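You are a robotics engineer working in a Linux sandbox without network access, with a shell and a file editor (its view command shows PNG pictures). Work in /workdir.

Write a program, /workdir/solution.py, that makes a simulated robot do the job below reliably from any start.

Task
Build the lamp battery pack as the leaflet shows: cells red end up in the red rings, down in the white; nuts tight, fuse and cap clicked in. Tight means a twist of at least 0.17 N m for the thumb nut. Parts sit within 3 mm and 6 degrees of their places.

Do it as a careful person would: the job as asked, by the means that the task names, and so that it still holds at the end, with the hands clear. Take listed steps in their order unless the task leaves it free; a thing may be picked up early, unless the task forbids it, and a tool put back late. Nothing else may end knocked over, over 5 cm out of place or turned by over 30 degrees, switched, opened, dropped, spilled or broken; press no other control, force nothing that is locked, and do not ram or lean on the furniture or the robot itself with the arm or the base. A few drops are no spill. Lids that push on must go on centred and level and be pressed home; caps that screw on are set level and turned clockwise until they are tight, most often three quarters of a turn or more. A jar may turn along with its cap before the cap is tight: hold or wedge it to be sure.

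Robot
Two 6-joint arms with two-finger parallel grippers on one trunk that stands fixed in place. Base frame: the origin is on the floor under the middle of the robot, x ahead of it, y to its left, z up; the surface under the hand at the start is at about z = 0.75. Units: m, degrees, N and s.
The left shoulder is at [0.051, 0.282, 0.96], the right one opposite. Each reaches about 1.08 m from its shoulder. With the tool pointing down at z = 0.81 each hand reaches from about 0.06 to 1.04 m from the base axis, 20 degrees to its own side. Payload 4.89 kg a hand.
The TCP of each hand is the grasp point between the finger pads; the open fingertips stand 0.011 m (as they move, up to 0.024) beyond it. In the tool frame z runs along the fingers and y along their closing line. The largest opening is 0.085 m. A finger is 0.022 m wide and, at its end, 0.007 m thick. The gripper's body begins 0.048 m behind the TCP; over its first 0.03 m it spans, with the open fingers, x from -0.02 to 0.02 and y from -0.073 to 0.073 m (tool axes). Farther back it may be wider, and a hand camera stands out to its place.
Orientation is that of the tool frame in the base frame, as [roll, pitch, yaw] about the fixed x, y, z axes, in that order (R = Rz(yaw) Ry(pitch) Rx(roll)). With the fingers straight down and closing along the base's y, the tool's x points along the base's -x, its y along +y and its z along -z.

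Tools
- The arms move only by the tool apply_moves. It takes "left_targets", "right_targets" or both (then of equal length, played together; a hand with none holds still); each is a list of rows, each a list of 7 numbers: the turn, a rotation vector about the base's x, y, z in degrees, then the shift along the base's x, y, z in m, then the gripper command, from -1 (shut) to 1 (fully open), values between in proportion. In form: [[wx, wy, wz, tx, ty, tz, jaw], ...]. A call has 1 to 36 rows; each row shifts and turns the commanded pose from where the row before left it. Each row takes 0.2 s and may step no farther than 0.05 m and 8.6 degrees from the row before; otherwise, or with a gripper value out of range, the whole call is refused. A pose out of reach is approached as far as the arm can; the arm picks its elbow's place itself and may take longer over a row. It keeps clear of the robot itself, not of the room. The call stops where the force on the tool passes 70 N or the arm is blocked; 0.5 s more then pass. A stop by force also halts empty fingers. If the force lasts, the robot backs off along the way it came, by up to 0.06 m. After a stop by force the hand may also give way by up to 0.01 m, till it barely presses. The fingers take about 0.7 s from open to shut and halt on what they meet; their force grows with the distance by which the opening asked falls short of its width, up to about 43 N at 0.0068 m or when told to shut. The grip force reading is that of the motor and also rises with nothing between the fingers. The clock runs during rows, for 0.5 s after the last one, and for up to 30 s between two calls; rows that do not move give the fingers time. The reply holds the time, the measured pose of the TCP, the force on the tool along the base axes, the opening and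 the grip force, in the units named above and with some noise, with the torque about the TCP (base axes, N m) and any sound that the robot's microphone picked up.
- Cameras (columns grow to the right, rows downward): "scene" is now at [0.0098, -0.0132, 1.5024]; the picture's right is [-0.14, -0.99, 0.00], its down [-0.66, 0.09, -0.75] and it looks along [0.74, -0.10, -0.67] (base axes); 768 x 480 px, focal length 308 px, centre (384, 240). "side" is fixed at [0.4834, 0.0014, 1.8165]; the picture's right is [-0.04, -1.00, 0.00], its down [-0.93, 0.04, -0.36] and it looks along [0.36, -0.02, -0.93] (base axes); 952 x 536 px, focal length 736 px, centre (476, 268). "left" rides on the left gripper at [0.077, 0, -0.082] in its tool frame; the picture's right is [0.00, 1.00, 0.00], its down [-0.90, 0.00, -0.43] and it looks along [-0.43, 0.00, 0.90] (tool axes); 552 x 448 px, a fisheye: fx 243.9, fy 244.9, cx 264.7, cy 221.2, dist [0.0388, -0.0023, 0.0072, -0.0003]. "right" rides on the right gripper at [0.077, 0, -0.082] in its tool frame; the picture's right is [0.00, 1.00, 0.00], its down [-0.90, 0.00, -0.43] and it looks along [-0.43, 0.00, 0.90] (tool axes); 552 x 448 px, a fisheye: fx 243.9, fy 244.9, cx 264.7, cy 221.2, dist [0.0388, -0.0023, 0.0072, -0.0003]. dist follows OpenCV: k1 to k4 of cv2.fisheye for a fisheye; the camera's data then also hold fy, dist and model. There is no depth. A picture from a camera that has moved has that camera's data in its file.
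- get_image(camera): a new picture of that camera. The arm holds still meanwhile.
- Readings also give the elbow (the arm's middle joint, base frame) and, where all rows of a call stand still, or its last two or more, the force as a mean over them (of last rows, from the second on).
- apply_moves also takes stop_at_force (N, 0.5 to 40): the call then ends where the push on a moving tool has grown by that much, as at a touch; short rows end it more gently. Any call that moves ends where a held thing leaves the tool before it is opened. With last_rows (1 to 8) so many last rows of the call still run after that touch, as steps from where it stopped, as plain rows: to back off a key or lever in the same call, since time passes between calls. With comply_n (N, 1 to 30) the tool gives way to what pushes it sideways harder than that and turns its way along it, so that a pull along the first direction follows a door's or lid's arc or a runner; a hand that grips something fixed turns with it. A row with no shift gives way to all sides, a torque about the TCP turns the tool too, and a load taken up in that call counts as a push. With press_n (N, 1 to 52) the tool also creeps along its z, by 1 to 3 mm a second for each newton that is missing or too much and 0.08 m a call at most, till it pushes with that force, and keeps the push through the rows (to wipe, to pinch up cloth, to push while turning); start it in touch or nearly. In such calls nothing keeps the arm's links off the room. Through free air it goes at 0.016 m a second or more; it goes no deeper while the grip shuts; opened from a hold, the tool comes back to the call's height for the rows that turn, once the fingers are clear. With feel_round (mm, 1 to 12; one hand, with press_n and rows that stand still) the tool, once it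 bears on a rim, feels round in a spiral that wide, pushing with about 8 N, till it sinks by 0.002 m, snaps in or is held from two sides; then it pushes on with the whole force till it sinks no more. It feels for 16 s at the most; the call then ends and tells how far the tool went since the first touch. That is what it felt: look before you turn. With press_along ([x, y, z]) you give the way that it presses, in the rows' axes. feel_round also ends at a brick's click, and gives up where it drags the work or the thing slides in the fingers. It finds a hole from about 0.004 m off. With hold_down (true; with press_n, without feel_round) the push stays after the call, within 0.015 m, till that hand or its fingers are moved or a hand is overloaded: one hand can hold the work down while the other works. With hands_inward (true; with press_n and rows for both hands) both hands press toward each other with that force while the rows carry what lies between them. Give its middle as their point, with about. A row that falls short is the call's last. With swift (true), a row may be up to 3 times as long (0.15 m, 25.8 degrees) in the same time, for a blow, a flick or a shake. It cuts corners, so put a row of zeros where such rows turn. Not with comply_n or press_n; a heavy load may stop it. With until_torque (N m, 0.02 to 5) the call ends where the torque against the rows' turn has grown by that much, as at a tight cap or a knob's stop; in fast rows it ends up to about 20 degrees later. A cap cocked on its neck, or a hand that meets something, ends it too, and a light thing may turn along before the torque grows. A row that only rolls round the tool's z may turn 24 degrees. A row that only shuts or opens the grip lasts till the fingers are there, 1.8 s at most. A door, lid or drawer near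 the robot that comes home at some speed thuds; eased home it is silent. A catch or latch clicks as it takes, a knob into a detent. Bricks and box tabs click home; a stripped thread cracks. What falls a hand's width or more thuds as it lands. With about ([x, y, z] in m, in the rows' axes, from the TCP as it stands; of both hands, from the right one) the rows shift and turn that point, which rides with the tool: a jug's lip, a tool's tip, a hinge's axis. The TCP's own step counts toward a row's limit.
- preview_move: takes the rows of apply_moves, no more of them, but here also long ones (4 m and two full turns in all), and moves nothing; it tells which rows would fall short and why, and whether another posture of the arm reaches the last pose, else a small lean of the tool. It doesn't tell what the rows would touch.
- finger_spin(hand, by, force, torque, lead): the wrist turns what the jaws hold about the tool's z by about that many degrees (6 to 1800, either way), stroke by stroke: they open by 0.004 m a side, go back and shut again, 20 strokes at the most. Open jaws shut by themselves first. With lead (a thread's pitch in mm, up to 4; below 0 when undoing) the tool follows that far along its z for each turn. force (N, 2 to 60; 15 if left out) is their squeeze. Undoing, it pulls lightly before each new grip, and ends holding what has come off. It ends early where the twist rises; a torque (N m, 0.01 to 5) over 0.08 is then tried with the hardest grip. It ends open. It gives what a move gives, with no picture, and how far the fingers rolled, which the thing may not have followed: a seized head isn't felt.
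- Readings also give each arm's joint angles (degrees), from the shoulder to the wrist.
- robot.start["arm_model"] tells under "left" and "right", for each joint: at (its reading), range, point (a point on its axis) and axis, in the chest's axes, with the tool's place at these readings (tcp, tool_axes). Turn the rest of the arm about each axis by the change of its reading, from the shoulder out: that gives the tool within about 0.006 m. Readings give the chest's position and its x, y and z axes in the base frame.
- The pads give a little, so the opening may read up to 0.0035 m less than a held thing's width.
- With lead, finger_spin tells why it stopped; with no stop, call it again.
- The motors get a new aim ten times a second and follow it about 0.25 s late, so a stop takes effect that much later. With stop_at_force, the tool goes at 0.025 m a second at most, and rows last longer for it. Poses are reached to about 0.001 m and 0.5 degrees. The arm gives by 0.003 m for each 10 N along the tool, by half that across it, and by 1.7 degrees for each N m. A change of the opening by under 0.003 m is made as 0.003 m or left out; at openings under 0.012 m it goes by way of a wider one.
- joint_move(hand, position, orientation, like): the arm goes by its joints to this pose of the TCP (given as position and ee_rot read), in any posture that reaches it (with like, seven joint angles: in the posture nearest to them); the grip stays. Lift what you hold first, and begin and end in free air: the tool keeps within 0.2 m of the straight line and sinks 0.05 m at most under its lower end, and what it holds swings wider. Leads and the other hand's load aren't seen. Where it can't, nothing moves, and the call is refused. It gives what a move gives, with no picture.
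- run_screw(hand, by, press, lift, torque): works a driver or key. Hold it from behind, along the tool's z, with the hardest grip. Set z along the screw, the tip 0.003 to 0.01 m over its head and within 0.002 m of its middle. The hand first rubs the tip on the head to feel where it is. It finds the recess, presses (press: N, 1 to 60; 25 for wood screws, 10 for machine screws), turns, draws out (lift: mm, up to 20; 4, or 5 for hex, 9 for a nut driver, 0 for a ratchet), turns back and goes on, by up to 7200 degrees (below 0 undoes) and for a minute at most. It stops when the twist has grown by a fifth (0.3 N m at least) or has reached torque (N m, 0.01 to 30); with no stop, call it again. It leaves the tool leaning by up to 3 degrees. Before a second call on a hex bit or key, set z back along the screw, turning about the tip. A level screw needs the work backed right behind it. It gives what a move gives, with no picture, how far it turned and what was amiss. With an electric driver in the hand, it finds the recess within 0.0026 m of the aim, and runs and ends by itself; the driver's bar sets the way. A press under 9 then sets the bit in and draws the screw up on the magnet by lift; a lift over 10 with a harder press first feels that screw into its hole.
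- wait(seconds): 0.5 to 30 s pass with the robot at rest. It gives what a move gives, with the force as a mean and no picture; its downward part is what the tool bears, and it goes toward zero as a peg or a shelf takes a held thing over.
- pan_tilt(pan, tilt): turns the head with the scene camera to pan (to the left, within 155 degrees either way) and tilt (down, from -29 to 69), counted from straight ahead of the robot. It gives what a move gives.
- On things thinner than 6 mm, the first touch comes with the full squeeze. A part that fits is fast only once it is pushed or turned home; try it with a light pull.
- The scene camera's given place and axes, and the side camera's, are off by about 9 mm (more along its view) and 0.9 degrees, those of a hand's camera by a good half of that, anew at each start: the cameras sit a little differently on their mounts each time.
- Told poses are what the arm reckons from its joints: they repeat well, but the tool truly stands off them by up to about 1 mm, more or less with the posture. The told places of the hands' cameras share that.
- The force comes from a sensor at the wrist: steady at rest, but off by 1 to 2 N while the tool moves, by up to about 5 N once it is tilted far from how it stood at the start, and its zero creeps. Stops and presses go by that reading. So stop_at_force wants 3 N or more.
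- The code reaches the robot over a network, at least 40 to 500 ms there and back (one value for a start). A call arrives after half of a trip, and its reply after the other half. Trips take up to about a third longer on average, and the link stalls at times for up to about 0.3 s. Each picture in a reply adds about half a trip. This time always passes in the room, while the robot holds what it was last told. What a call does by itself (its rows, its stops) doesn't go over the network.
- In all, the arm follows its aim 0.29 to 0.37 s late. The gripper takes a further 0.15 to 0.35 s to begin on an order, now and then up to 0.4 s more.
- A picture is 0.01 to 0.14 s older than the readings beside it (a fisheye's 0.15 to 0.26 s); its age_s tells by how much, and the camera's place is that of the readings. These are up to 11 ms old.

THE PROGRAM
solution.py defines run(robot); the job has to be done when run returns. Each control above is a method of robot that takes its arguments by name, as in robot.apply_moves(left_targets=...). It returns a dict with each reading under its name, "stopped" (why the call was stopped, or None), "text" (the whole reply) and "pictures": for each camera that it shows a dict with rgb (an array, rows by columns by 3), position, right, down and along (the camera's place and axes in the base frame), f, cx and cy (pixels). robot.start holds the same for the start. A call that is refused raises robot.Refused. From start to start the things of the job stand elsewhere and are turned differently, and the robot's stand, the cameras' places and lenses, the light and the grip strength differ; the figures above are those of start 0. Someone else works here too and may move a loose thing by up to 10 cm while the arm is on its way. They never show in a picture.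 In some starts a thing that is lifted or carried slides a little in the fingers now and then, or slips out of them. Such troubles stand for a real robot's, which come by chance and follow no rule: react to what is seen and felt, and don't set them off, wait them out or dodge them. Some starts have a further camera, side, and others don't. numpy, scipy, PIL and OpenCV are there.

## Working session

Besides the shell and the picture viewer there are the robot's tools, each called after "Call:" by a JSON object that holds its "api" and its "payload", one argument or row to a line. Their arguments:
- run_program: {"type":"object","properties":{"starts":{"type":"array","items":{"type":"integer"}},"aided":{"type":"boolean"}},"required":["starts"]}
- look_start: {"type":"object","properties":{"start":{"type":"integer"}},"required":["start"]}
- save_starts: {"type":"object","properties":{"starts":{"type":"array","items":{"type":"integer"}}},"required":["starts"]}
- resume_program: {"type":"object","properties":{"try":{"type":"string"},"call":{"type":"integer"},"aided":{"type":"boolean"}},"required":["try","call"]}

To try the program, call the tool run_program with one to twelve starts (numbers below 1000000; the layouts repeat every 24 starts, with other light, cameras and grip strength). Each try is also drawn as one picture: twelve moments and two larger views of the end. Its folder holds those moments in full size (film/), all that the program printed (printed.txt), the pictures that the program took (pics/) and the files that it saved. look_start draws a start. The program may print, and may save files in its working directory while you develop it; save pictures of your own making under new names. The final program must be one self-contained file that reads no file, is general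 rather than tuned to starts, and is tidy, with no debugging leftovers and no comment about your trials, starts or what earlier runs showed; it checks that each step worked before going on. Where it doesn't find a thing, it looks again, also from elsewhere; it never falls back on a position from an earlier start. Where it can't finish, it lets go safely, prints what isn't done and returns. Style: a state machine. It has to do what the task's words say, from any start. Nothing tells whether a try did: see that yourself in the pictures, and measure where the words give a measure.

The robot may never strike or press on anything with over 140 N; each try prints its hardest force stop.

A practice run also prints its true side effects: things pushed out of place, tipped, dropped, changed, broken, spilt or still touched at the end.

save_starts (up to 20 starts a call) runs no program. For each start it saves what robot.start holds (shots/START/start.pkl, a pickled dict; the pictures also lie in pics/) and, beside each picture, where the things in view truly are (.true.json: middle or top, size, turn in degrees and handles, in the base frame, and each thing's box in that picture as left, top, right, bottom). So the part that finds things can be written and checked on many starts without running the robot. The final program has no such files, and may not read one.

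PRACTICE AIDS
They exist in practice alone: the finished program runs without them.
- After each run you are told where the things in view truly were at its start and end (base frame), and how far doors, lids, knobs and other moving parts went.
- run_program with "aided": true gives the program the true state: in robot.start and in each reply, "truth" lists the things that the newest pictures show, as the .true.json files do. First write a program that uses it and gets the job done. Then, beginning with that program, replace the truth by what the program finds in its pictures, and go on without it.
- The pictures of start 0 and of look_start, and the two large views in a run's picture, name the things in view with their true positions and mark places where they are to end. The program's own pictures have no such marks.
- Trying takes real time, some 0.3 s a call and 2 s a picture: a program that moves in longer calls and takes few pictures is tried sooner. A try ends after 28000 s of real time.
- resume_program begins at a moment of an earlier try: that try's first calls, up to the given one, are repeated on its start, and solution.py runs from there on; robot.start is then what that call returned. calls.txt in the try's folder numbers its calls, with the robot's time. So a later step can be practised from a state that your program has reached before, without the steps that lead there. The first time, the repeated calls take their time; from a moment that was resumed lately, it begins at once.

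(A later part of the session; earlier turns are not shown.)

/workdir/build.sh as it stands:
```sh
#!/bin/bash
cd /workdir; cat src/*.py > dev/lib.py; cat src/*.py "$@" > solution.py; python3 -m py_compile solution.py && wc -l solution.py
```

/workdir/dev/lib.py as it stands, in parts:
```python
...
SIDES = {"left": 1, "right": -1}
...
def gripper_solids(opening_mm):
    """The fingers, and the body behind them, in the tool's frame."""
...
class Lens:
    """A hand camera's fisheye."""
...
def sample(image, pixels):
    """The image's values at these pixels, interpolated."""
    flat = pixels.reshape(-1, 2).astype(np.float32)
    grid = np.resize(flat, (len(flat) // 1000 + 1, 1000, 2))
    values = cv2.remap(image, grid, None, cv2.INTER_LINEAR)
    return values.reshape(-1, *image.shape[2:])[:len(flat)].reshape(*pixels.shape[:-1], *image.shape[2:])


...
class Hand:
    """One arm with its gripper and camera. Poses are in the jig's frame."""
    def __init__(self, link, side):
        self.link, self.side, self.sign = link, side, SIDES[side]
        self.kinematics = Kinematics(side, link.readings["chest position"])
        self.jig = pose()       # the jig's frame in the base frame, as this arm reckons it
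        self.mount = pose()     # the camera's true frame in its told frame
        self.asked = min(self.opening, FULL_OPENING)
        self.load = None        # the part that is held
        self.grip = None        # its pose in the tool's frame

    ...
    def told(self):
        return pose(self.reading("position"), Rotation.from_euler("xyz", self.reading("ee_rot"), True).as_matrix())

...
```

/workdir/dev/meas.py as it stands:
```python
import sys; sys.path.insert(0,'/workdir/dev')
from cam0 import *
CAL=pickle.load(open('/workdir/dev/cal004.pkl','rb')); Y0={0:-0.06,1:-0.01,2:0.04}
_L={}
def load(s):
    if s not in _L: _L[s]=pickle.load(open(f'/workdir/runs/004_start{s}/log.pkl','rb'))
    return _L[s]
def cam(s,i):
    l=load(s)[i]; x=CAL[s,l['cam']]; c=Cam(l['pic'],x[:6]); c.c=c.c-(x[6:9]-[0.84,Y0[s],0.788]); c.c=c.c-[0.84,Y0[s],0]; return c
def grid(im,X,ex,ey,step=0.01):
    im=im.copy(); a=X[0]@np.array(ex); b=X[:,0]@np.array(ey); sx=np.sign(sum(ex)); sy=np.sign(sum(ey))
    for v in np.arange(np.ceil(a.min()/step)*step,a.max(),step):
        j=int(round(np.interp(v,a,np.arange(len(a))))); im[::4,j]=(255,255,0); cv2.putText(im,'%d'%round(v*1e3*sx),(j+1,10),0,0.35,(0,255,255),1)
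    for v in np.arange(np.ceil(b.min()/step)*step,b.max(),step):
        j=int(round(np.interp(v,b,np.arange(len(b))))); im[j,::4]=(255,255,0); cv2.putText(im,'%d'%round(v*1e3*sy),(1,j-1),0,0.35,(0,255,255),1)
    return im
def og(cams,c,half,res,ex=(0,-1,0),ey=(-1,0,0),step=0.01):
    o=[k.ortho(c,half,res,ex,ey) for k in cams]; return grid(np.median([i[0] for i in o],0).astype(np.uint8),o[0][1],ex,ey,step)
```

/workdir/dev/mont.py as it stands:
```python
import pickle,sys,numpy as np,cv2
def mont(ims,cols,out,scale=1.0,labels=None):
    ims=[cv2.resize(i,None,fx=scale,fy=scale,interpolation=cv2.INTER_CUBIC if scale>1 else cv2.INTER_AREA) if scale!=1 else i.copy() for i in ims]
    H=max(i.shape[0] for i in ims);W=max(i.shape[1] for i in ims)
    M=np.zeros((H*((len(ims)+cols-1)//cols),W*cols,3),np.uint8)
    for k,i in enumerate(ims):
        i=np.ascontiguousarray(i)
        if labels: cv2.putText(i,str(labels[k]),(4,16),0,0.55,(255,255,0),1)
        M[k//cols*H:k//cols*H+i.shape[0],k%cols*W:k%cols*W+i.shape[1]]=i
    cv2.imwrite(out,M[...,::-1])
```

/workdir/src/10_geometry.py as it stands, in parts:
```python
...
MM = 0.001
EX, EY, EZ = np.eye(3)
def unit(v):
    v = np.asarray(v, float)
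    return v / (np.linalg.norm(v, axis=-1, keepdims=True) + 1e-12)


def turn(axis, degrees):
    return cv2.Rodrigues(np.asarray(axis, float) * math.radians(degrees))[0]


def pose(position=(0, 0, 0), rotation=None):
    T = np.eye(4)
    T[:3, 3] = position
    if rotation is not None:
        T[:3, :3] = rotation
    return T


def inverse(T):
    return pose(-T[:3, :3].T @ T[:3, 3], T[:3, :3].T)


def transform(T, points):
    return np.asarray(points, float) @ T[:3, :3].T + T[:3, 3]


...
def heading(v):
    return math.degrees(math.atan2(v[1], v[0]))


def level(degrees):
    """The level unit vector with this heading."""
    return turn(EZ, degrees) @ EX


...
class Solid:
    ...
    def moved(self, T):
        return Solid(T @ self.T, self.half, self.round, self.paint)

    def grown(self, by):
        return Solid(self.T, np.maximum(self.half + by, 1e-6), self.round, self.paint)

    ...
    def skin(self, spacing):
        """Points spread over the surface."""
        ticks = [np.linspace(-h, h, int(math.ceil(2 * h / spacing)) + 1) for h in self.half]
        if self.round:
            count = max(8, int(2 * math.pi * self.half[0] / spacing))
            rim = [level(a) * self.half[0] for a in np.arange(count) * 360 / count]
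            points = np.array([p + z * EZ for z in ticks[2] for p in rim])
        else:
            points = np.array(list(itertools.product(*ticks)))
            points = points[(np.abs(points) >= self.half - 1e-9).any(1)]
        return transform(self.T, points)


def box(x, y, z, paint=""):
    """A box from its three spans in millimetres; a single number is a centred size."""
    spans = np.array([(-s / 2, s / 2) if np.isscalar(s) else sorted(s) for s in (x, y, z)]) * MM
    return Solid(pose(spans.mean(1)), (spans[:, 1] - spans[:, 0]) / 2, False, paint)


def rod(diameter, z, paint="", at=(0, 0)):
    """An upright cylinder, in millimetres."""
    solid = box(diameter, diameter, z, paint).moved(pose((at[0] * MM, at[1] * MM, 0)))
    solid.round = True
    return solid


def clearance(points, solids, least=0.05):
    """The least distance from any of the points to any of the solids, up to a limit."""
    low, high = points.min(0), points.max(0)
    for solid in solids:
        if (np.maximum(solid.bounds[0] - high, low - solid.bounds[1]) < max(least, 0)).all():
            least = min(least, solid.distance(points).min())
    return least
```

View /workdir/pics/a.png

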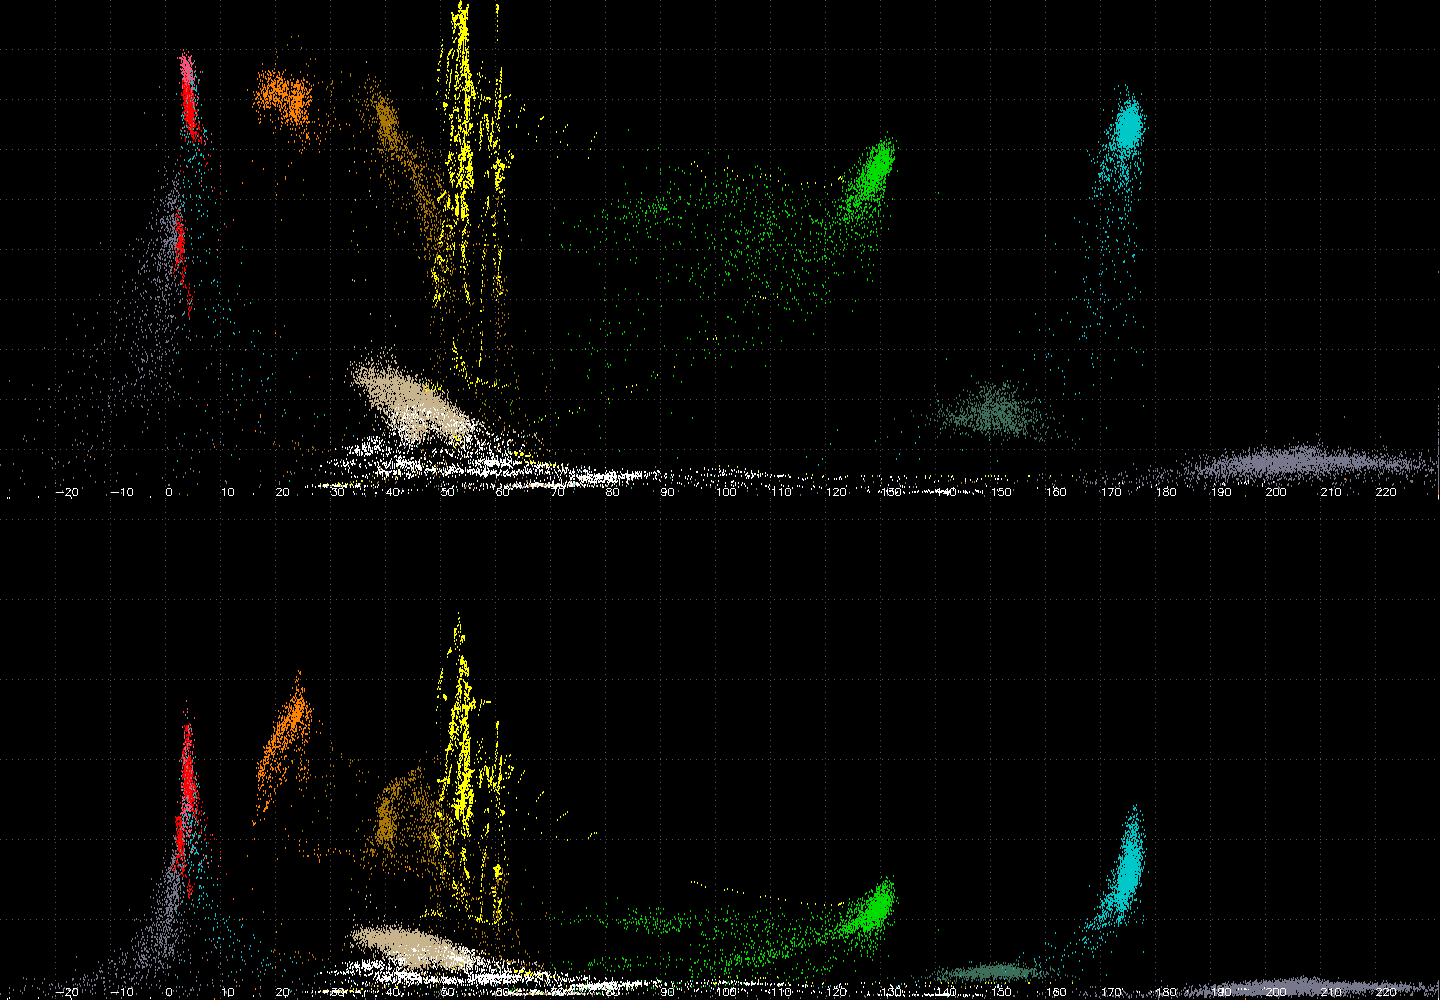

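```bash
cd /workdir && python3 - <<'EOF'
import sys,pickle; sys.path.insert(0,'dev')
import numpy as np
out=pickle.load(open('/workdir/dev/col.pkl','rb'))
for (s,h),P in out.items():
    v=P['holder']; v=v[(v[:,0]<v[:,2]*1.15)]; m=np.median(v,0); t=np.median(P['table'],0)
    print(s,h[0],m.round(),(m/m[1]/(t/t[1])*[0.826,1,0.914]).round(3),(m[1]/t[1]).round(2),end=' | ' if h=='left' else '\n')
from meas import *
L=pickle.load(open('runs/008_start2/log.pkl','rb')); L1=pickle.load(open('runs/008_start1/log.pkl','rb'))
print([(i,l['tag']) for i,l in enumerate(L)],[(i,l['tag']) for i,l in enumerate(L1)])
cr=lambda im,x=265,y=250,r=80: im[y-r:y+r,x-r:x+r]
ims=[cr(L[i]['pic']['rgb']) for i in (7,9,10,12)]+[cr(L1[i]['pic']['rgb']) for i in (14,16,17,20)]
mont(ims,4,'pics/a.png',2.6)
EOF
```

```text
38 l [102. 107. 115.] [0.957 1.    1.029] 0.91 | 38 r [211. 221. 233.] [0.954 1.    1.028] 1.07
28 l [121. 125. 128.] [0.954 1.    1.017] 0.86 | 28 r [116. 118. 123.] [0.95  1.    1.033] 1.11
21 l [109. 114. 119.] [0.969 1.    1.025] 0.8 | 21 r [95. 96. 99.] [0.972 1.    1.054] 1.02
23 l [107. 109. 113.] [0.95  1.    1.017] 0.83 | 23 r [92. 90. 92.] [0.947 1.    1.047] 1.06
72 l [112. 117. 124.] [0.941 1.    1.019] 0.88 | 72 r [ 95. 106. 117.] [0.985 1.    1.055] 1.02
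59 l [90. 92. 97.] [0.953 1.    1.025] 0.78 | 59 r [ 97. 103. 111.] [0.955 1.    1.038] 1.06
9 l [89. 88. 92.] [0.974 1.    1.025] 0.83 | 9 r [ 99. 103. 106.] [0.978 1.    1.051] 1.03
12 l [86. 90. 94.] [0.954 1.    1.013] 0.8 | 12 r [108. 117. 125.] [0.97  1.    1.041] 1.04
15 l [ 94.  97. 104.] [0.948 1.    1.024] 0.85 | 15 r [105. 109. 113.] [0.986 1.    1.053] 0.99
17 l [87. 89. 93.] [0.961 1.    1.025] 0.78 | 17 r [ 98. 105. 110.] [0.955 1.    1.031] 1.09
19 l [121. 127. 132.] [0.961 1.    1.039] 0.94 | 19 r [136. 136. 141.] [0.973 1.    1.048] 1.03
3 l [100.  99. 100.] [0.961 1.    1.021] 0.83 | 3 r [107. 103. 103.] [0.952 1.    1.037] 1.01
[(0, 'at'), (1, 'grip'), (2, 'lift'), (3, 'in'), (4, 'in'), (5, 'in'), (6, 'in'), (7, 'at'), (8, 'grip'), (9, 'lift'), (10, 'at'), (11, 'grip'), (12, 'lift')] [(0, 'at'), (1, 'grip'), (2, 'lift'), (3, 'in'), (4, 'in'), (5, 'in'), (6, 'in'), (7, 'at'), (8, 'grip'), (9, 'lift'), (10, 'in'), (11, 'in'), (12, 'in'), (13, 'in'), (14, 'at'), (15, 'grip'), (16, 'lift'), (17, 'nut'), (18, 'at'), (19, 'grip'), (20, 'lift'), (21, 'nut')]
```

View /workdir/pics/a.png

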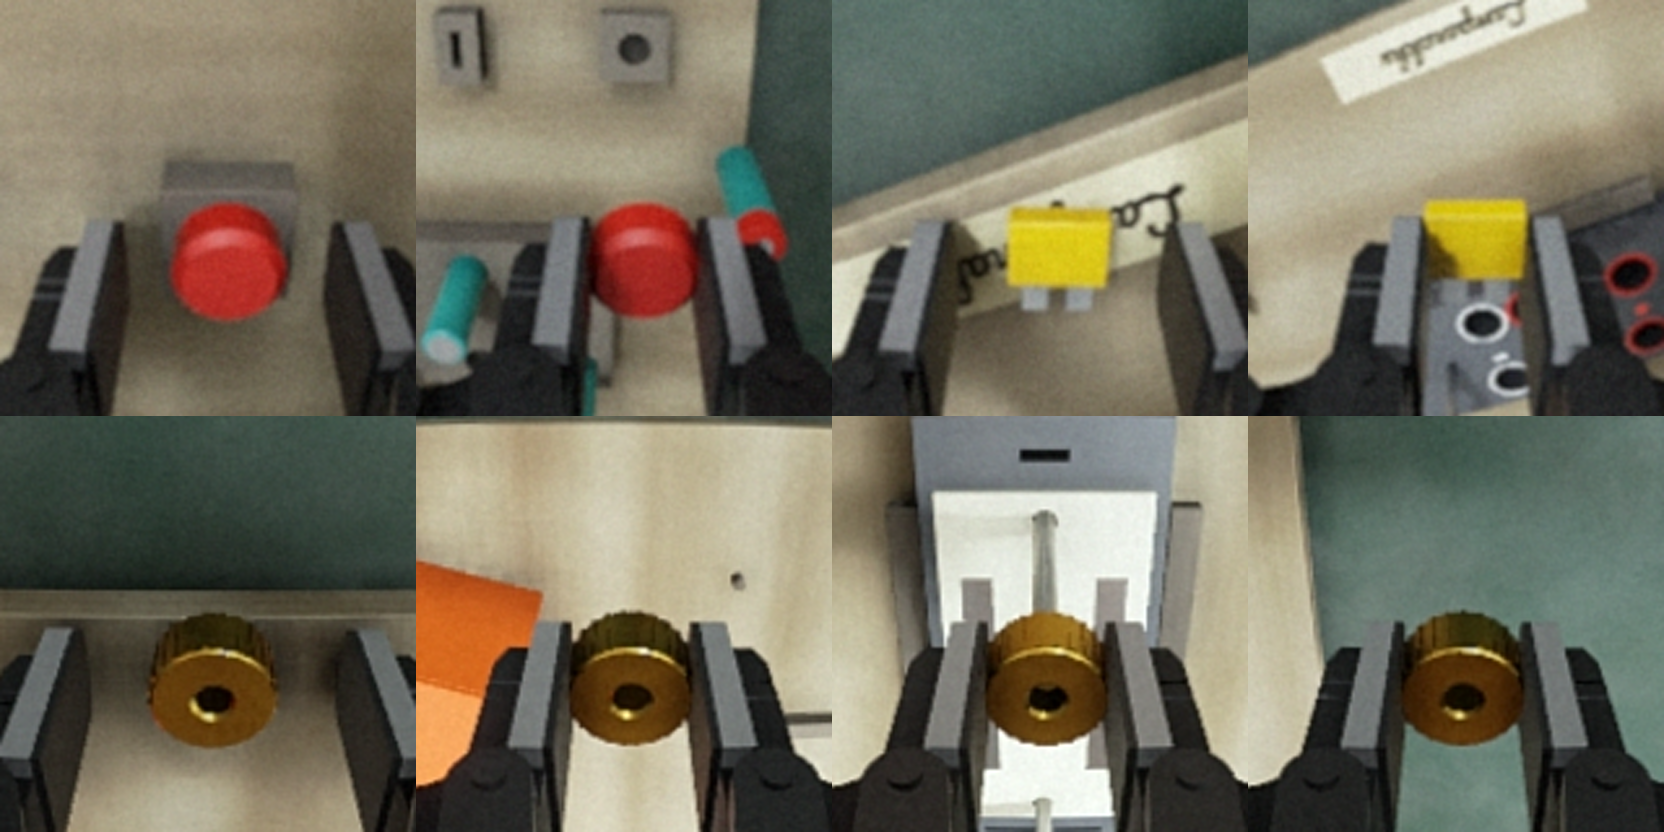

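```bash
cd /workdir && cat > src/20_kit.py <<'EOF'
# --------------------------------------------------------------------------- the kit
# The jig's frame lies in the middle of the holder's top face: x across the holder,
# y along it towards the circuit board's slot, z up. Shapes are given in millimetres.

TABLE_HEIGHT = 0.75
TABLE_LEVEL, BOARD_LEVEL = -38 * MM, -26 * MM
RINGS = [(x, y, "red" if y in (36, -12) else "white") for x in (21, -21) for y in (36, 12, -12, -36)]
STUDS = (60, -60)

FIXTURES = [
    box((-430, 400), 1220, (-80, -38)),                         # table
    box(330, 820, (-38, -26)),                                  # board
    box((440, 600), 3000, (-700, 1500)),                        # wall
    box(104, 116, (-26, -18)), box(52, 212, (-26, -18)),        # holder's rails
    box((-2, 92), (168, 352), (-26, -8)),                       # cell tray
    box((-121, -59), (192, 208), (-26, -10)),                   # circuit board's stand
    box((-104.5, -75.5), (281.5, 298.5), (-26, -12)),           # fuse's stand
    box((-103.5, -76.5), (346.5, 373.5), (-26, -10)),           # cap's stand
    box((-115, -65), (-280, -160), (-26, -16)),                 # contact plate's stand
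    *(rod(5, (-26, -16), at=(x, -325)) for x in (-70, -120))]   # nut pegs

UPRIGHT, INVERTED, LYING, SIDEWAYS = np.eye(3), turn(EX, 180), turn(EX, 90), turn(EY, 90)


@dataclass(eq=False)
class Kind:
    """A sort of part. Its first solid is the one it is known by; z is up as it is fitted."""
    name: str
    solids: list
    attitudes: tuple = (UPRIGHT,)   # the ways in which it can rest
    count: int = 1

    def __post_init__(self):
        self.main = self.solids[0]
        self.radius = max(np.linalg.norm(np.abs(s.T[:3, 3]) + s.half) for s in self.solids)
        self.spacing = np.clip(self.radius / 15, 1.5 * MM, 4 * MM)
        self.skin = np.concatenate([s.skin(max(6 * MM, self.radius / 10)) for s in self.solids])


HOLDER = Kind("holder", [
    box(76.4, 184, (-14, 0)), box(82, 190, (-26, -14)),
    *(rod(24, (0, 0.02), paint, (x, y)) for x, y, paint in RINGS),
    *(rod(19.2, (0, 0.04), "black", (x, y)) for x, y, _ in RINGS),
    box(49, (78.8, 81.2), (0, 0.04), "black"), box(15, (-81.6, -78.4), (0, 0.04), "black"),
    *(rod(6, (0, 79), at=(0, y)) for y in STUDS)])
LEAFLET = Kind("leaflet", [
    box((0, 0.2), 420, (0, 297), "white").moved(pose(rotation=turn(EY, 50))),
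    box((0.2, 20), 420, (0, 297)).moved(pose(rotation=turn(EY, 50)))])
CELL = Kind("cell", [
    rod(18, (-32.4, 22.5), "teal"), rod(18, (22.5, 31.5), "red"),
    rod(8, (31.5, 32.5), "steel"), rod(14.6, (-32.5, -32.4), "steel")], (UPRIGHT, INVERTED, LYING), 8)
CIRCUIT = Kind("circuit board", [box(48, 1.6, 56, "green")], (UPRIGHT, LYING))
FUSE = Kind("fuse", [
    box(19, 6, 15, "gold"), *(box(x, 2, (-15.5, -7.5), "steel") for x in ((2, 7), (-7, -2)))], (UPRIGHT, LYING))
PLATE = Kind("contact plate", [
    box(14, 28, (0, 12), "black"), box(66, 138, (-3, 0), "white"),
    *(rod(7, (0, 0.02), "black", (0, y)) for y in STUDS)])
COVER = Kind("cover", [
    box(82, 190, 82, "orange"), rod(24, (41, 55), "black"), *(rod(8, (41, 41.02), "black", (0, y)) for y in STUDS)])
NUT = Kind("thumb nut", [rod(24, 13, "gold"), rod(6, 13.04, "black")], (UPRIGHT, LYING), 2)
CAP = Kind("socket cap", [rod(22, 8, "red"), rod(11, (-14, -4), "red")], (UPRIGHT, INVERTED, LYING))
KINDS = (COVER, CELL, PLATE, CIRCUIT, CAP, FUSE, NUT)


@dataclass(eq=False)
class Part:
    kind: Kind
    T: np.ndarray
    seated: bool = False

    @property
    def position(self):
        return self.T[:3, 3]

    @property
    def axis(self):
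        return self.T[:3, 2]

    def solids(self):
        return [s.moved(self.T) for s in self.kind.solids]


EOF
cat >> src/40_camera.py <<'EOF'
def ramp(value, zero, one):
    return np.clip((value - zero) / (one - zero), 0, 1)


HUES = {"red": (-25, 12), "orange": (13, 32), "gold": (30, 68), "green": (72, 145), "teal": (157, 190)}
HOLDER_GREY = np.array([0.96, 1.0, 1.035])


class View:
    """A picture from a hand camera, and the hand's state when it was taken."""

    def __init__(self, hand, picture):
        self.hand, self.lens, self.rgb = hand, Lens(picture), picture["rgb"]
        axes = np.stack([picture[name] for name in ("right", "down", "along")], 1)
        self.told = pose(picture["position"], Rotation.from_matrix(axes).as_matrix())
        self.tool, self.opening = hand.told, hand.opening
        self.tints = {}

    @property
    def T(self):
        return inverse(self.hand.jig) @ self.told @ self.hand.mount

    @property
    def eye(self):
        return self.T[:3, 3]

    def project(self, points):
        return self.lens.project(transform(inverse(self.T), points))

    def rays(self, pixels):
        return self.lens.rays(pixels) @ self.T[:3, :3].T

    def frames(self, pixels, border=4):
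        """Which pixels lie in the picture's lit circle."""
        off = pixels - self.lens.centre
        return ((pixels > border) & (pixels < self.lens.size - 1 - border)).all(-1) \
            & (np.hypot(off[..., 0], off[..., 1]) < 1.06 * self.lens.focal[0] - border)

    def gripper(self, grown):
        fingers, body = gripper_solids(round(self.opening / MM))
        tool = inverse(self.hand.jig) @ self.tool
        return [s.moved(tool).grown(grown) for s in fingers] + [s.moved(tool).grown(3 * grown) for s in body]

    def sees(self, points, solids=()):
        """Which points are in the picture, hidden neither by the gripper nor by these solids."""
        depth, _ = cast([*solids, *self.gripper(2 * MM)], self.eye, unit(points - self.eye))
        return self.frames(self.project(points)) & (depth > np.linalg.norm(points - self.eye, axis=-1) - MM)

    def tint(self, paint):
        """How well each pixel suits a paint, from 0 to 255."""
        if paint not in self.tints:
            hue, saturation, value = cv2.split(cv2.cvtColor(
                cv2.GaussianBlur((self.rgb / self.hand.grey).astype(np.float32), (0, 0), 0.6), cv2.COLOR_RGB2HSV))
            if paint in HUES:
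                hue = (hue + 60) % 360 - 60
                low, high = HUES[paint]
                tint = ramp(saturation, 0.33, 0.53) * ramp(saturation * value, 0.06, 0.14) \
                    * ramp(hue, low - 3, low + 3) * ramp(hue, high + 3, high - 3)
            elif paint == "black":
                tint = ramp(value, 0.8, 0.35) * ramp(saturation * value, 0.2, 0.1)
            elif paint == "white":
                top = min(1.9, 250 / self.hand.grey[1])
                tint = ramp(value * (1 - saturation), 0.55 * top, top)
            else:
                tint = ramp(saturation, 0.2, 0.08) * ramp(value, 0.4, 0.7)
            self.tints[paint] = np.uint8(255 * tint)
        return self.tints[paint]

    def suits(self, paint, pixels):
        return sample(self.tint(paint), pixels) / 255


EOF
cat > src/45_vision.py <<'EOF'
# --------------------------------------------------------------------------- measuring parts


class Trace:
    """Points on a part's outline, and where one picture shows that outline."""

    def __init__(self, part, view, others, reach):
        self.view = view
        eye = transform(inverse(part.T), view.eye)
        points, tangents = map(np.concatenate, zip(*(s.outline(eye, part.kind.spacing) for s in part.kind.solids)))
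        pixels = view.project(transform(part.T, points))
        normals = unit(view.project(transform(part.T, points + 1e-4 * tangents)) - pixels)[:, ::-1] * (1, -1)

        # An outline point counts where it is in plain sight and has different paints on its two sides.
        own = part.solids()
        solids = own + list(others) + view.gripper(1.2 * MM)
        depth, index = cast(solids, view.eye, view.rays(pixels + normals * np.array([-0.5, 0, 0.5])[:, None, None]))
        distance = np.linalg.norm(points - eye, axis=1)
        paints = np.array([s.paint for s in solids] + [""])[index]
        mine = (index >= 0) & (index < len(own))
        keep = view.frames(pixels, reach + 4) & (depth[1] > distance - 0.5 * MM) & (paints[0] != paints[2]) \
            & (mine[0] | mine[2]) & (mine | (depth > distance - 1.5 * MM)).all(0)
        points, pixels, normals, paints, mine = points[keep], pixels[keep], normals[keep], paints[:, keep], mine[:, keep]

        # The change of paint along the normal gives the edge roughly; the change of colour there gives it finely.
        steps = np.arange(-reach - 1, reach + 1.01, 0.5)
        line = pixels[:, None] + normals[:, None] * steps[:, None]
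        lead = np.zeros(line.shape[:2])
        for paint in set(paints.ravel()) - {""}:
            lead += ((paints[0] == paint) * 1.0 - (paints[2] == paint))[:, None] * view.suits(paint, line)
        fall = lead[:, :-4] - lead[:, 4:]
        best = np.argmax(fall * np.exp(-0.5 * (steps[2:-2] / (1.5 * reach)) ** 2), 1)
        offset, steps = steps[2:-2][best], np.arange(-2, 2.01, 0.5)
        for _ in range(2):
            colours = sample(view.rgb, pixels[:, None] + normals[:, None] * (offset[:, None] + steps)[..., None]) * 1.0
            contrast = colours[:, -2:].mean(1) - colours[:, :2].mean(1)
            change = np.einsum("nsc,nc->ns", colours[:, 2:] - colours[:, :-2], unit(contrast)).clip(0) ** 2 + 1e-6
            offset = offset + change @ steps[1:-1] / change.sum(1)
        found = (fall[np.arange(len(best)), best] > 0.18) & (np.linalg.norm(contrast, axis=1) > 12)

        self.expected = len(points)
        self.points, self.normals = points[found], normals[found]
        self.seen = (pixels + normals * offset[:, None])[found]
        self.outward = (mine[0] * 1.0 - mine[2])[found]

    def misses(self, T, bloom=0.0):
        """How many pixels the outline of a part at pose T lies off the one seen."""
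        return ((self.view.project(transform(T, self.points)) - self.seen) * self.normals).sum(1) + bloom * self.outward


def adjust(place, doubt, part, views, others, reaches):
    """Lays a part's outline on the pictures by changing the numbers that place() takes, each within its doubt.

    Returns the share of the outline that is then met.
    """
    x = np.zeros(len(doubt) + 1)
    for reach in reaches:
        traces = [Trace(part, view, others, reach) for view in views]
        slack = 0.2 * reach

        def residuals(x):
            place(x[:-1] * doubt)
            scaled = [(t.misses(part.T, 0.3 * x[-1]) / slack, 1 + len(t.points) / 30) for t in traces]
            return np.concatenate([np.sign(r) * np.sqrt(np.log1p(r * r) / share) for r, share in scaled] + [x])

        x = least_squares(residuals, x, diff_step=1e-3, max_nfev=8, method="trf").x
        place(x[:-1] * doubt)
    met = sum((np.abs(t.misses(part.T, 0.3 * x[-1])) < 1).sum() for t in traces)
    return met / max(10, sum(t.expected for t in traces))


def nudged(T, change, axes=UPRIGHT):
    """A pose shifted (first three numbers) and turned (last three) about its own origin."""
    return pose(T[:3, 3] + axes @ change[:3], turn(axes @ change[3:], 1) @ T[:3, :3])


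def fit(part, views, others, shift, lean, reaches=(5, 3, 2), axes=UPRIGHT):
    """Refines a part's pose, which is in doubt by shift (mm) and lean (degrees) along and about the axes."""
    start = part.T

    def place(change):
        part.T = nudged(start, change, axes)

    return adjust(place, np.r_[np.ones(3) * shift * MM, np.ones(3) * lean], part, views, others, reaches)


# --------------------------------------------------------------------------- the holder and the cameras

RING_CENTRES = np.array([(x, y, 0) for x, y, _ in RINGS]) * MM


def spot_rings(view, span, yaws):
    """The best match of the holder's rings near the jig's origin: its score and the rings' middles."""
    xs, ys = (np.arange(-s, s, MM) for s in span)
    plane = np.stack(np.meshgrid(xs, ys, [0.0], indexing="ij"), -1)[:, :, 0]
    picture = sample(view.rgb, view.project(plane)).astype(np.float32)
    maps = {"red": np.maximum(picture[..., 0] - picture[..., 1], 0), "white": picture.min(2)}
    patch = np.stack(np.meshgrid(np.arange(-42, 43), np.arange(-58, 59), indexing="ij"), -1) * MM
    best = (-2, None)
    for yaw, scale in itertools.product(yaws, (0.94, 0.97, 1, 1.03, 1.06)):
        centres = RING_CENTRES @ turn(EZ, yaw).T * scale
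        score = 0
        for paint, image in maps.items():
            rings = centres[[p == paint for _, _, p in RINGS], :2]
            radius = np.linalg.norm(patch[:, :, None] - rings, axis=-1).min(-1) / scale
            score += cv2.matchTemplate(image, np.float32(ramp(np.abs(radius - 10.8 * MM), 2 * MM, MM)), cv2.TM_CCOEFF_NORMED) / 2
        i, j = np.unravel_index(score.argmax(), score.shape)
        if score[i, j] > best[0]:
            best = (score[i, j], centres + plane[i + 42, j + 58])
    return best


def find_holder(view):
    """Sets the hand's jig frame roughly, from one picture."""
    score, centres = spot_rings(view, (0.25, 0.4), range(-20, 21, 5))
    if score > 0.45:
        yaw = heading(centres[:4].mean(0) - centres[4:].mean(0))
        view.hand.jig = view.hand.jig @ pose(centres.mean(0), turn(EZ, yaw))
    return score > 0.45


def calibrate(hand, views):
    """Finds the camera's mount, the jig's frame and the holder's grey from pictures of the empty holder."""
    def setter():
        mount, jig = hand.mount, hand.jig

        def place(change):
            hand.mount = mount @ nudged(pose(), change[:6])
            hand.jig = jig @ nudged(pose(), np.r_[change[6:9], 0, 0, change[9]])
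        return place

    matches = [(view, *spot_rings(view, (0.08, 0.09), (-4, 0, 4))) for view in views]
    pixels = [(view, view.project(centres)) for view, score, centres in matches if score > 0.45]
    if len(pixels) < 4:
        return False
    doubt, place = np.array([0.01] * 3 + [1] * 3 + [0.02] * 3 + [5]), setter()

    def residuals(x):
        place(x * doubt)
        return np.concatenate([(view.project(RING_CENTRES) - seen).ravel() for view, seen in pixels] + [x])

    place(least_squares(residuals, np.zeros(10), loss="soft_l1").x * doubt)
    bare = np.array(list(itertools.product((-30, -15, 15, 30), (-70, -55, 55, 70), (0,)))) * MM
    hand.grey = np.median(np.concatenate([sample(v.rgb, v.project(bare))[v.sees(bare)] for v in views]), 0) / HOLDER_GREY
    for view in views:
        view.tints.clear()
    return adjust(setter(), doubt, Part(HOLDER, pose()), views, FIXTURES, (3, 2, 1.5)) > 0.6


EOF
python3 - <<'EOF'
s=open('/workdir/src/10_geometry.py').read()
s=s.replace('''        return transform(self.T, points)


def box(''','''        return transform(self.T, points)

    def outline(self, eye, spacing):
        """Points on the edges, and on a cylinder's limbs as seen from the eye, with their directions."""
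        ticks = [np.arange(-n, n + 1) * h / (n + 0.7) for h, n in zip(self.half, (self.half // spacing).astype(int))]
        ends = (self.half[2], -self.half[2]) if self.half[2] > 0.1 * MM else (self.half[2],)
        lines = []
        if self.round:
            angles = np.linspace(0, 2 * math.pi, max(12, int(2 * math.pi * self.half[0] / spacing)), endpoint=False)
            out = np.stack([np.cos(angles), np.sin(angles), 0 * angles], 1)
            lines += [(out * self.half[0] + z * EZ, np.cross(EZ, out)) for z in ends]
            seen_from = transform(inverse(self.T), eye)
            aside = math.degrees(math.acos(min(1, self.half[0] / (math.hypot(*seen_from[:2]) + 1e-9))))
            corners = [level(heading(seen_from) + a) * self.half[0] for a in (aside, -aside)]
        else:
            corners = [self.half * (a, b, 0) for a in (1, -1) for b in (1, -1)]
            for z, sign, (k, along) in itertools.product(ends, (1, -1), ((0, EX), (1, EY))):
                lines.append((np.outer(ticks[k], along) + sign * self.half * (EX + EY - along) + z * EZ, along))
        if len(ends) == 2:
            lines += [(np.outer(ticks[2], EZ) + corner, EZ) for corner in corners]
        points = np.concatenate([p for p, _ in lines])
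        tangents = np.concatenate([np.broadcast_to(t, p.shape) for p, t in lines])
        return transform(self.T, points), tangents @ self.T[:3, :3].T


def box(''')
s=s.rstrip('\n')+'''


def cast(solids, origin, rays):
    """For each unit ray the distance to the first solid it meets, and that solid's index (-1 for none)."""
    depth, index = np.full(rays.shape[:-1], np.inf), np.full(rays.shape[:-1], -1)
    for k, solid in enumerate(solids):
        way = solid.T[:3, 3] - origin
        passing = way @ way - solid.half @ solid.half
        near = rays @ way > (math.sqrt(passing) if passing > 0 else -np.inf)
        if near.any():
            hit = solid.hit(origin, rays[near])
            index[near] = np.where(hit < depth[near], k, index[near])
            depth[near] = np.minimum(hit, depth[near])
    return depth, index


'''
open('/workdir/src/10_geometry.py','w').write(s)
s=open('/workdir/src/50_hand.py').read()
s=s.replace('''        self.jig = pose()       # the jig's frame in the base frame, as this arm reckons it
        self.mount = pose()     # the camera's true frame in its told frame
''','''        self.jig = pose((0.8, 0, TABLE_HEIGHT - TABLE_LEVEL))   # the jig's frame, as this arm reckons it
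        self.mount = pose()     # the camera's true frame in its told frame
        self.grey = np.full(3, 110.0)   # the camera's reading of a grey as light as the holder
''')
open('/workdir/src/50_hand.py','w').write(s)
EOF
cat > dev/off.py <<'EOF'
import sys,time,pickle; sys.path[:0]=['/workdir','/workdir/dev']
from lib import *
from mont import mont
np.set_printoptions(precision=2,suppress=True,linewidth=170)
class OffLink:
    def __init__(s): s.readings={'chest position':[0,0,0.96],'left_gripper_width':0.085,'right_gripper_width':0.085}
def setpose(h,told,w):
    h.link.readings[h.side+'_position']=told[:3,3]; h.link.readings[h.side+'_ee_rot']=Rotation.from_matrix(told[:3,:3]).as_euler('xyz',True); h.link.readings[h.side+'_gripper_width']=w
def views_of(L):
    link=OffLink(); hands={s:Hand(link,s) for s in SIDES}; V=[]
    for l in L:
        h=hands[l['cam']]
        if 'told' in l: setpose(h,l['told'],l['w'])
        else: setpose(h,l['T'][h.side],l['w'][h.side])
        v=View(h,l['pic']); v.tag=l['tag']; V.append(v)
    return hands,V
def overlay(part,view,others=(),reach=2,r=None,scale=4,at=None):
    t=Trace(part,view,others,reach); c=view.project(part.position if at is None else transform(part.T,at))
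    r=r or int(part.kind.radius/np.linalg.norm(part.position-view.eye)*245+8); x,y=np.round(c).astype(int)
    im=cv2.getRectSubPix(view.rgb,(2*r+1,2*r+1),(float(x),float(y))); im=cv2.resize(im,(scale*(2*r+1),)*2,interpolation=cv2.INTER_CUBIC)
    for P,col in ((view.project(transform(part.T,t.points)),(0,0,255)),(t.seen,(255,0,255))):
        for p in P: cv2.circle(im,tuple(np.round(((p-[x-r,y-r]+0.5)*scale-0.5)).astype(int).tolist()),1,col,-1)
    return im
def truthT(t,y0): return np.array(t['centre'])-[0.84,y0,0.788]
EOF
cat > dev/t_cal.py <<'EOF'
from off import *
out={}
for s in [38,28,21,23,72,59,9,12,15,17,19,3]:
    D=pickle.load(open(f'/workdir/runs/009_start{s}/log.pkl','rb')); hands,V=views_of(D['log'])
    for h in hands.values():
        t=time.time(); v=[v for v in V if v.hand is h]
        sc=spot_rings(v[0],(0.25,0.4),[0])[0]; ok=find_holder(v[0]); j0=h.jig[:3,3]-[0.84,D['y0'],0.788]
        cv=[x for x in v if x.tag=='cal']; ok2=calibrate(h,cv)
        H=Part(HOLDER,pose()); tr=[Trace(H,x,FIXTURES,1.5) for x in cv]; m=[q.misses(H.T) for q in tr]
        each=[]
        for x in cv:
            H=Part(HOLDER,pose()); fit(H,[x],FIXTURES,(1.5,1.5,0.5),(0.2,0.2,1),(3,2)); each.append(H.position*1e3)
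        print(s,h.side[0],'%.2f'%sc,ok,(j0*1e3).round(),ok2,'jig',(h.jig[:3,3]-[0.84,D['y0'],0.788])*1e3,'%.2f'%heading(h.jig[:3,0]),'mount',h.mount[:3,3]*1e3,'rms %.2f'%np.concatenate(m).std(),'found %.2f'%(sum(map(len,m))/sum(q.expected for q in tr)),'each',np.std(each,0),'%.1fs'%(time.time()-t))
        out[s,h.side]=(h.jig,h.mount,h.grey)
pickle.dump(out,open('/workdir/dev/cal009.pkl','wb'))
EOF
./build.sh && cd dev && python3 t_cal.py
```

```text
785 solution.py
38 l 0.53 True [-2. -2.  0.] True jig [ 0.02  0.42 -1.15] -0.55 mount [ 4.44  3.14 -7.97] rms 0.71 found 0.99 each [0.14 0.11 0.04] 5.7s
38 r 0.46 True [-2. -2.  0.] False jig [0.43 0.65 0.05] 0.13 mount [ 3.58  0.6  -6.42] rms 1.15 found 0.89 each [0.24 0.27 0.04] 5.5s
28 l 0.59 True [12. -9.  0.] True jig [ 0.76 -0.4  -0.79] -0.20 mount [-0.07 -1.33  2.51] rms 0.68 found 1.00 each [0.13 0.09 0.03] 5.4s
28 r 0.68 True [ 4. -7.  0.] True jig [ 0.31 -0.01 -0.47] -0.00 mount [ 4.09 -1.79  4.53] rms 0.57 found 1.00 each [0.08 0.06 0.07] 5.7s
21 l 0.55 True [0. 8. 0.] True jig [-0.2  -0.73 -0.63] -0.26 mount [-4.71 -2.73 -7.45] rms 0.72 found 1.00 each [0.11 0.07 0.07] 5.2s
21 r 0.67 True [ 2. -1.  0.] True jig [ 0.08 -0.11 -0.17] 0.31 mount [ 0.27 -3.13  8.13] rms 0.55 found 0.99 each [0.07 0.04 0.07] 5.5s
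23 l 0.50 True [-1.  7.  0.] True jig [ 0.44 -0.21 -1.73] -0.26 mount [-0.71 -0.69 -2.56] rms 0.83 found 0.97 each [0.19 0.08 0.04] 6.1s
23 r 0.69 True [4. 1. 0.] True jig [-0.08 -0.07 -0.38] -0.38 mount [ 0.49 -4.6  -2.  ] rms 0.49 found 1.00 each [0.14 0.08 0.06] 5.1s
72 l 0.59 True [-1. -2.  0.] True jig [ 0.69 -0.51  0.75] -0.04 mount [ 3.93 -0.63 -3.89] rms 0.63 found 1.00 each [0.07 0.08 0.06] 6.1s
72 r 0.58 True [-8. -5.  0.] True jig [ 0.36  0.05 -0.01] -1.04 mount [  5.99   2.06 -14.06] rms 0.71 found 0.98 each [0.17 0.07 0.06] 5.5s
59 l 0.57 True [-7. 13.  0.] True jig [-1.02  0.24 -0.25] -0.11 mount [ -2.18   0.71 -13.55] rms 0.59 found 1.00 each [0.06 0.1  0.05] 7.2s
59 r 0.66 True [1. 2. 0.] True jig [-0.39  0.47 -0.34] -0.19 mount [-2.52 -3.84 -4.14] rms 0.54 found 1.00 each [0.11 0.08 0.09] 5.3s
9 l 0.54 True [11. -3.  0.] True jig [ 0.36  1.23 -1.1 ] -0.44 mount [ 2.22 -9.11  4.33] rms 0.78 found 0.95 each [0.16 0.15 0.09] 6.1s
9 r 0.67 True [ 0. -1.  0.] True jig [ 0.13  0.19 -0.73] -0.08 mount [ 0.38 -0.29  5.22] rms 0.54 found 1.00 each [0.07 0.14 0.06] 5.4s
12 l 0.56 True [6. 0. 0.] True jig [-0.05  0.48 -0.27] -0.11 mount [ 0.02 -3.81 -1.09] rms 0.70 found 0.99 each [0.13 0.08 0.08] 5.8s
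12 r 0.64 True [-4.  3.  0.] True jig [-0.19  0.61 -0.02] 0.02 mount [-1.66  3.83  8.72] rms 0.64 found 0.98 each [0.15 0.08 0.04] 6.0s
15 l 0.53 True [-9.  1.  0.] True jig [-0.3   0.42  0.06] -0.21 mount [ 5.75  1.32 -1.05] rms 0.63 found 0.99 each [0.05 0.05 0.05] 5.2s
15 r 0.60 True [ 3. -3.  0.] True jig [-0.37  0.28 -2.67] 0.78 mount [ 0.48 -8.43  0.56] rms 0.79 found 0.95 each [0.19 0.12 0.06] 5.4s
17 l 0.49 True [ 1. -3.  0.] True jig [ 0.97 -0.09 -2.39] -0.31 mount [ 0.79 -2.34 -0.28] rms 0.94 found 0.95 each [0.2  0.11 0.07] 5.2s
17 r 0.65 True [-3.  1.  0.] True jig [ 0.34 -0.34 -1.02] -0.41 mount [  0.9    0.93 -10.98] rms 0.62 found 0.99 each [0.09 0.06 0.1 ] 5.0s
19 l 0.49 True [-9. -1.  0.] True jig [ 0.48  0.36 -1.08] -0.18 mount [0.26 4.75 5.35] rms 0.94 found 0.96 each [0.19 0.07 0.09] 5.3s
19 r 0.61 True [-12.  -4.   0.] True jig [ 0.09  0.08 -0.38] 0.08 mount [2.24 6.61 5.02] rms 0.71 found 0.99 each [0.15 0.11 0.06] 6.1s
3 l 0.52 True [ 4. -1.  0.] True jig [-0.18 -1.56 -1.83] -0.53 mount [ 0.26 -4.44 -2.05] rms 0.85 found 0.97 each [0.18 0.07 0.08] 5.2s
3 r 0.65 True [ 3. -3.  0.] True jig [-0.12 -0.25 -0.48] -0.06 mount [ 3.7  -0.09 11.02] rms 0.57 found 1.00 each [0.12 0.06 0.05] 5.0s
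```

```bash
cd /workdir/dev && cat > t1.py <<'EOF'
from off import *
CAL=pickle.load(open('cal009.pkl','rb'))
ims=[]
for s,side in ((23,'right'),(19,'left'),(38,'right')):
    D=pickle.load(open(f'/workdir/runs/009_start{s}/log.pkl','rb')); hands,V=views_of(D['log'])
    for h in hands.values(): h.jig,h.mount,h.grey=CAL[s,h.side]
    cv=[v for v in V if v.hand.side==side and v.tag=='cal']; H=Part(HOLDER,pose())
    for v in cv[1:3]: ims.append(overlay(H,v,FIXTURES,1.5,r=48,scale=6,at=np.array([0,0.02,0])))
    for v in cv[1:4]:
        t=Trace(H,v,FIXTURES,1.5); ray=v.rays(t.seen); P=v.eye-ray*(v.eye[2]/ray[:,2:]); d=np.linalg.norm(t.points[:,None]-RING_CENTRES,axis=2); k=d.argmin(1); r0=d.min(1); r=np.linalg.norm(P-RING_CENTRES[k],axis=1)
        red=np.array([p=='red' for _,_,p in RINGS])[k]
        print(s,[ '%.2f+-%.2f'%(r[m].mean()*1e3,r[m].std()*1e3) for m in [(abs(r0-R)<3e-4)&(red==c) for c in (1,0) for R in (0.0096,0.012)]])
mont(ims,3,'../pics/a.png')
EOF
python3 t1.py
```

```text
23 ['9.34+-0.15', '12.26+-0.11', '9.45+-0.12', '12.00+-0.14']
23 ['9.36+-0.19', '11.71+-1.02', '9.46+-0.21', '12.02+-0.21']
23 ['9.32+-0.12', '11.82+-0.91', '9.48+-0.13', '12.04+-0.15']
19 ['8.93+-0.30', '11.70+-0.58', '8.99+-0.37', '12.55+-0.36']
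19 ['8.93+-0.28', '11.32+-0.73', '8.96+-0.34', '12.50+-0.33']
19 ['8.92+-0.40', '10.22+-0.76', '8.78+-0.53', '12.64+-0.58']
38 ['8.87+-0.57', '11.13+-0.68', '8.65+-0.63', '12.98+-0.66']
38 ['9.08+-0.65', '10.69+-1.00', '8.63+-0.82', '13.06+-0.90']
38 ['8.82+-0.60', '10.30+-0.80', '8.62+-0.69', '13.22+-0.60']
```

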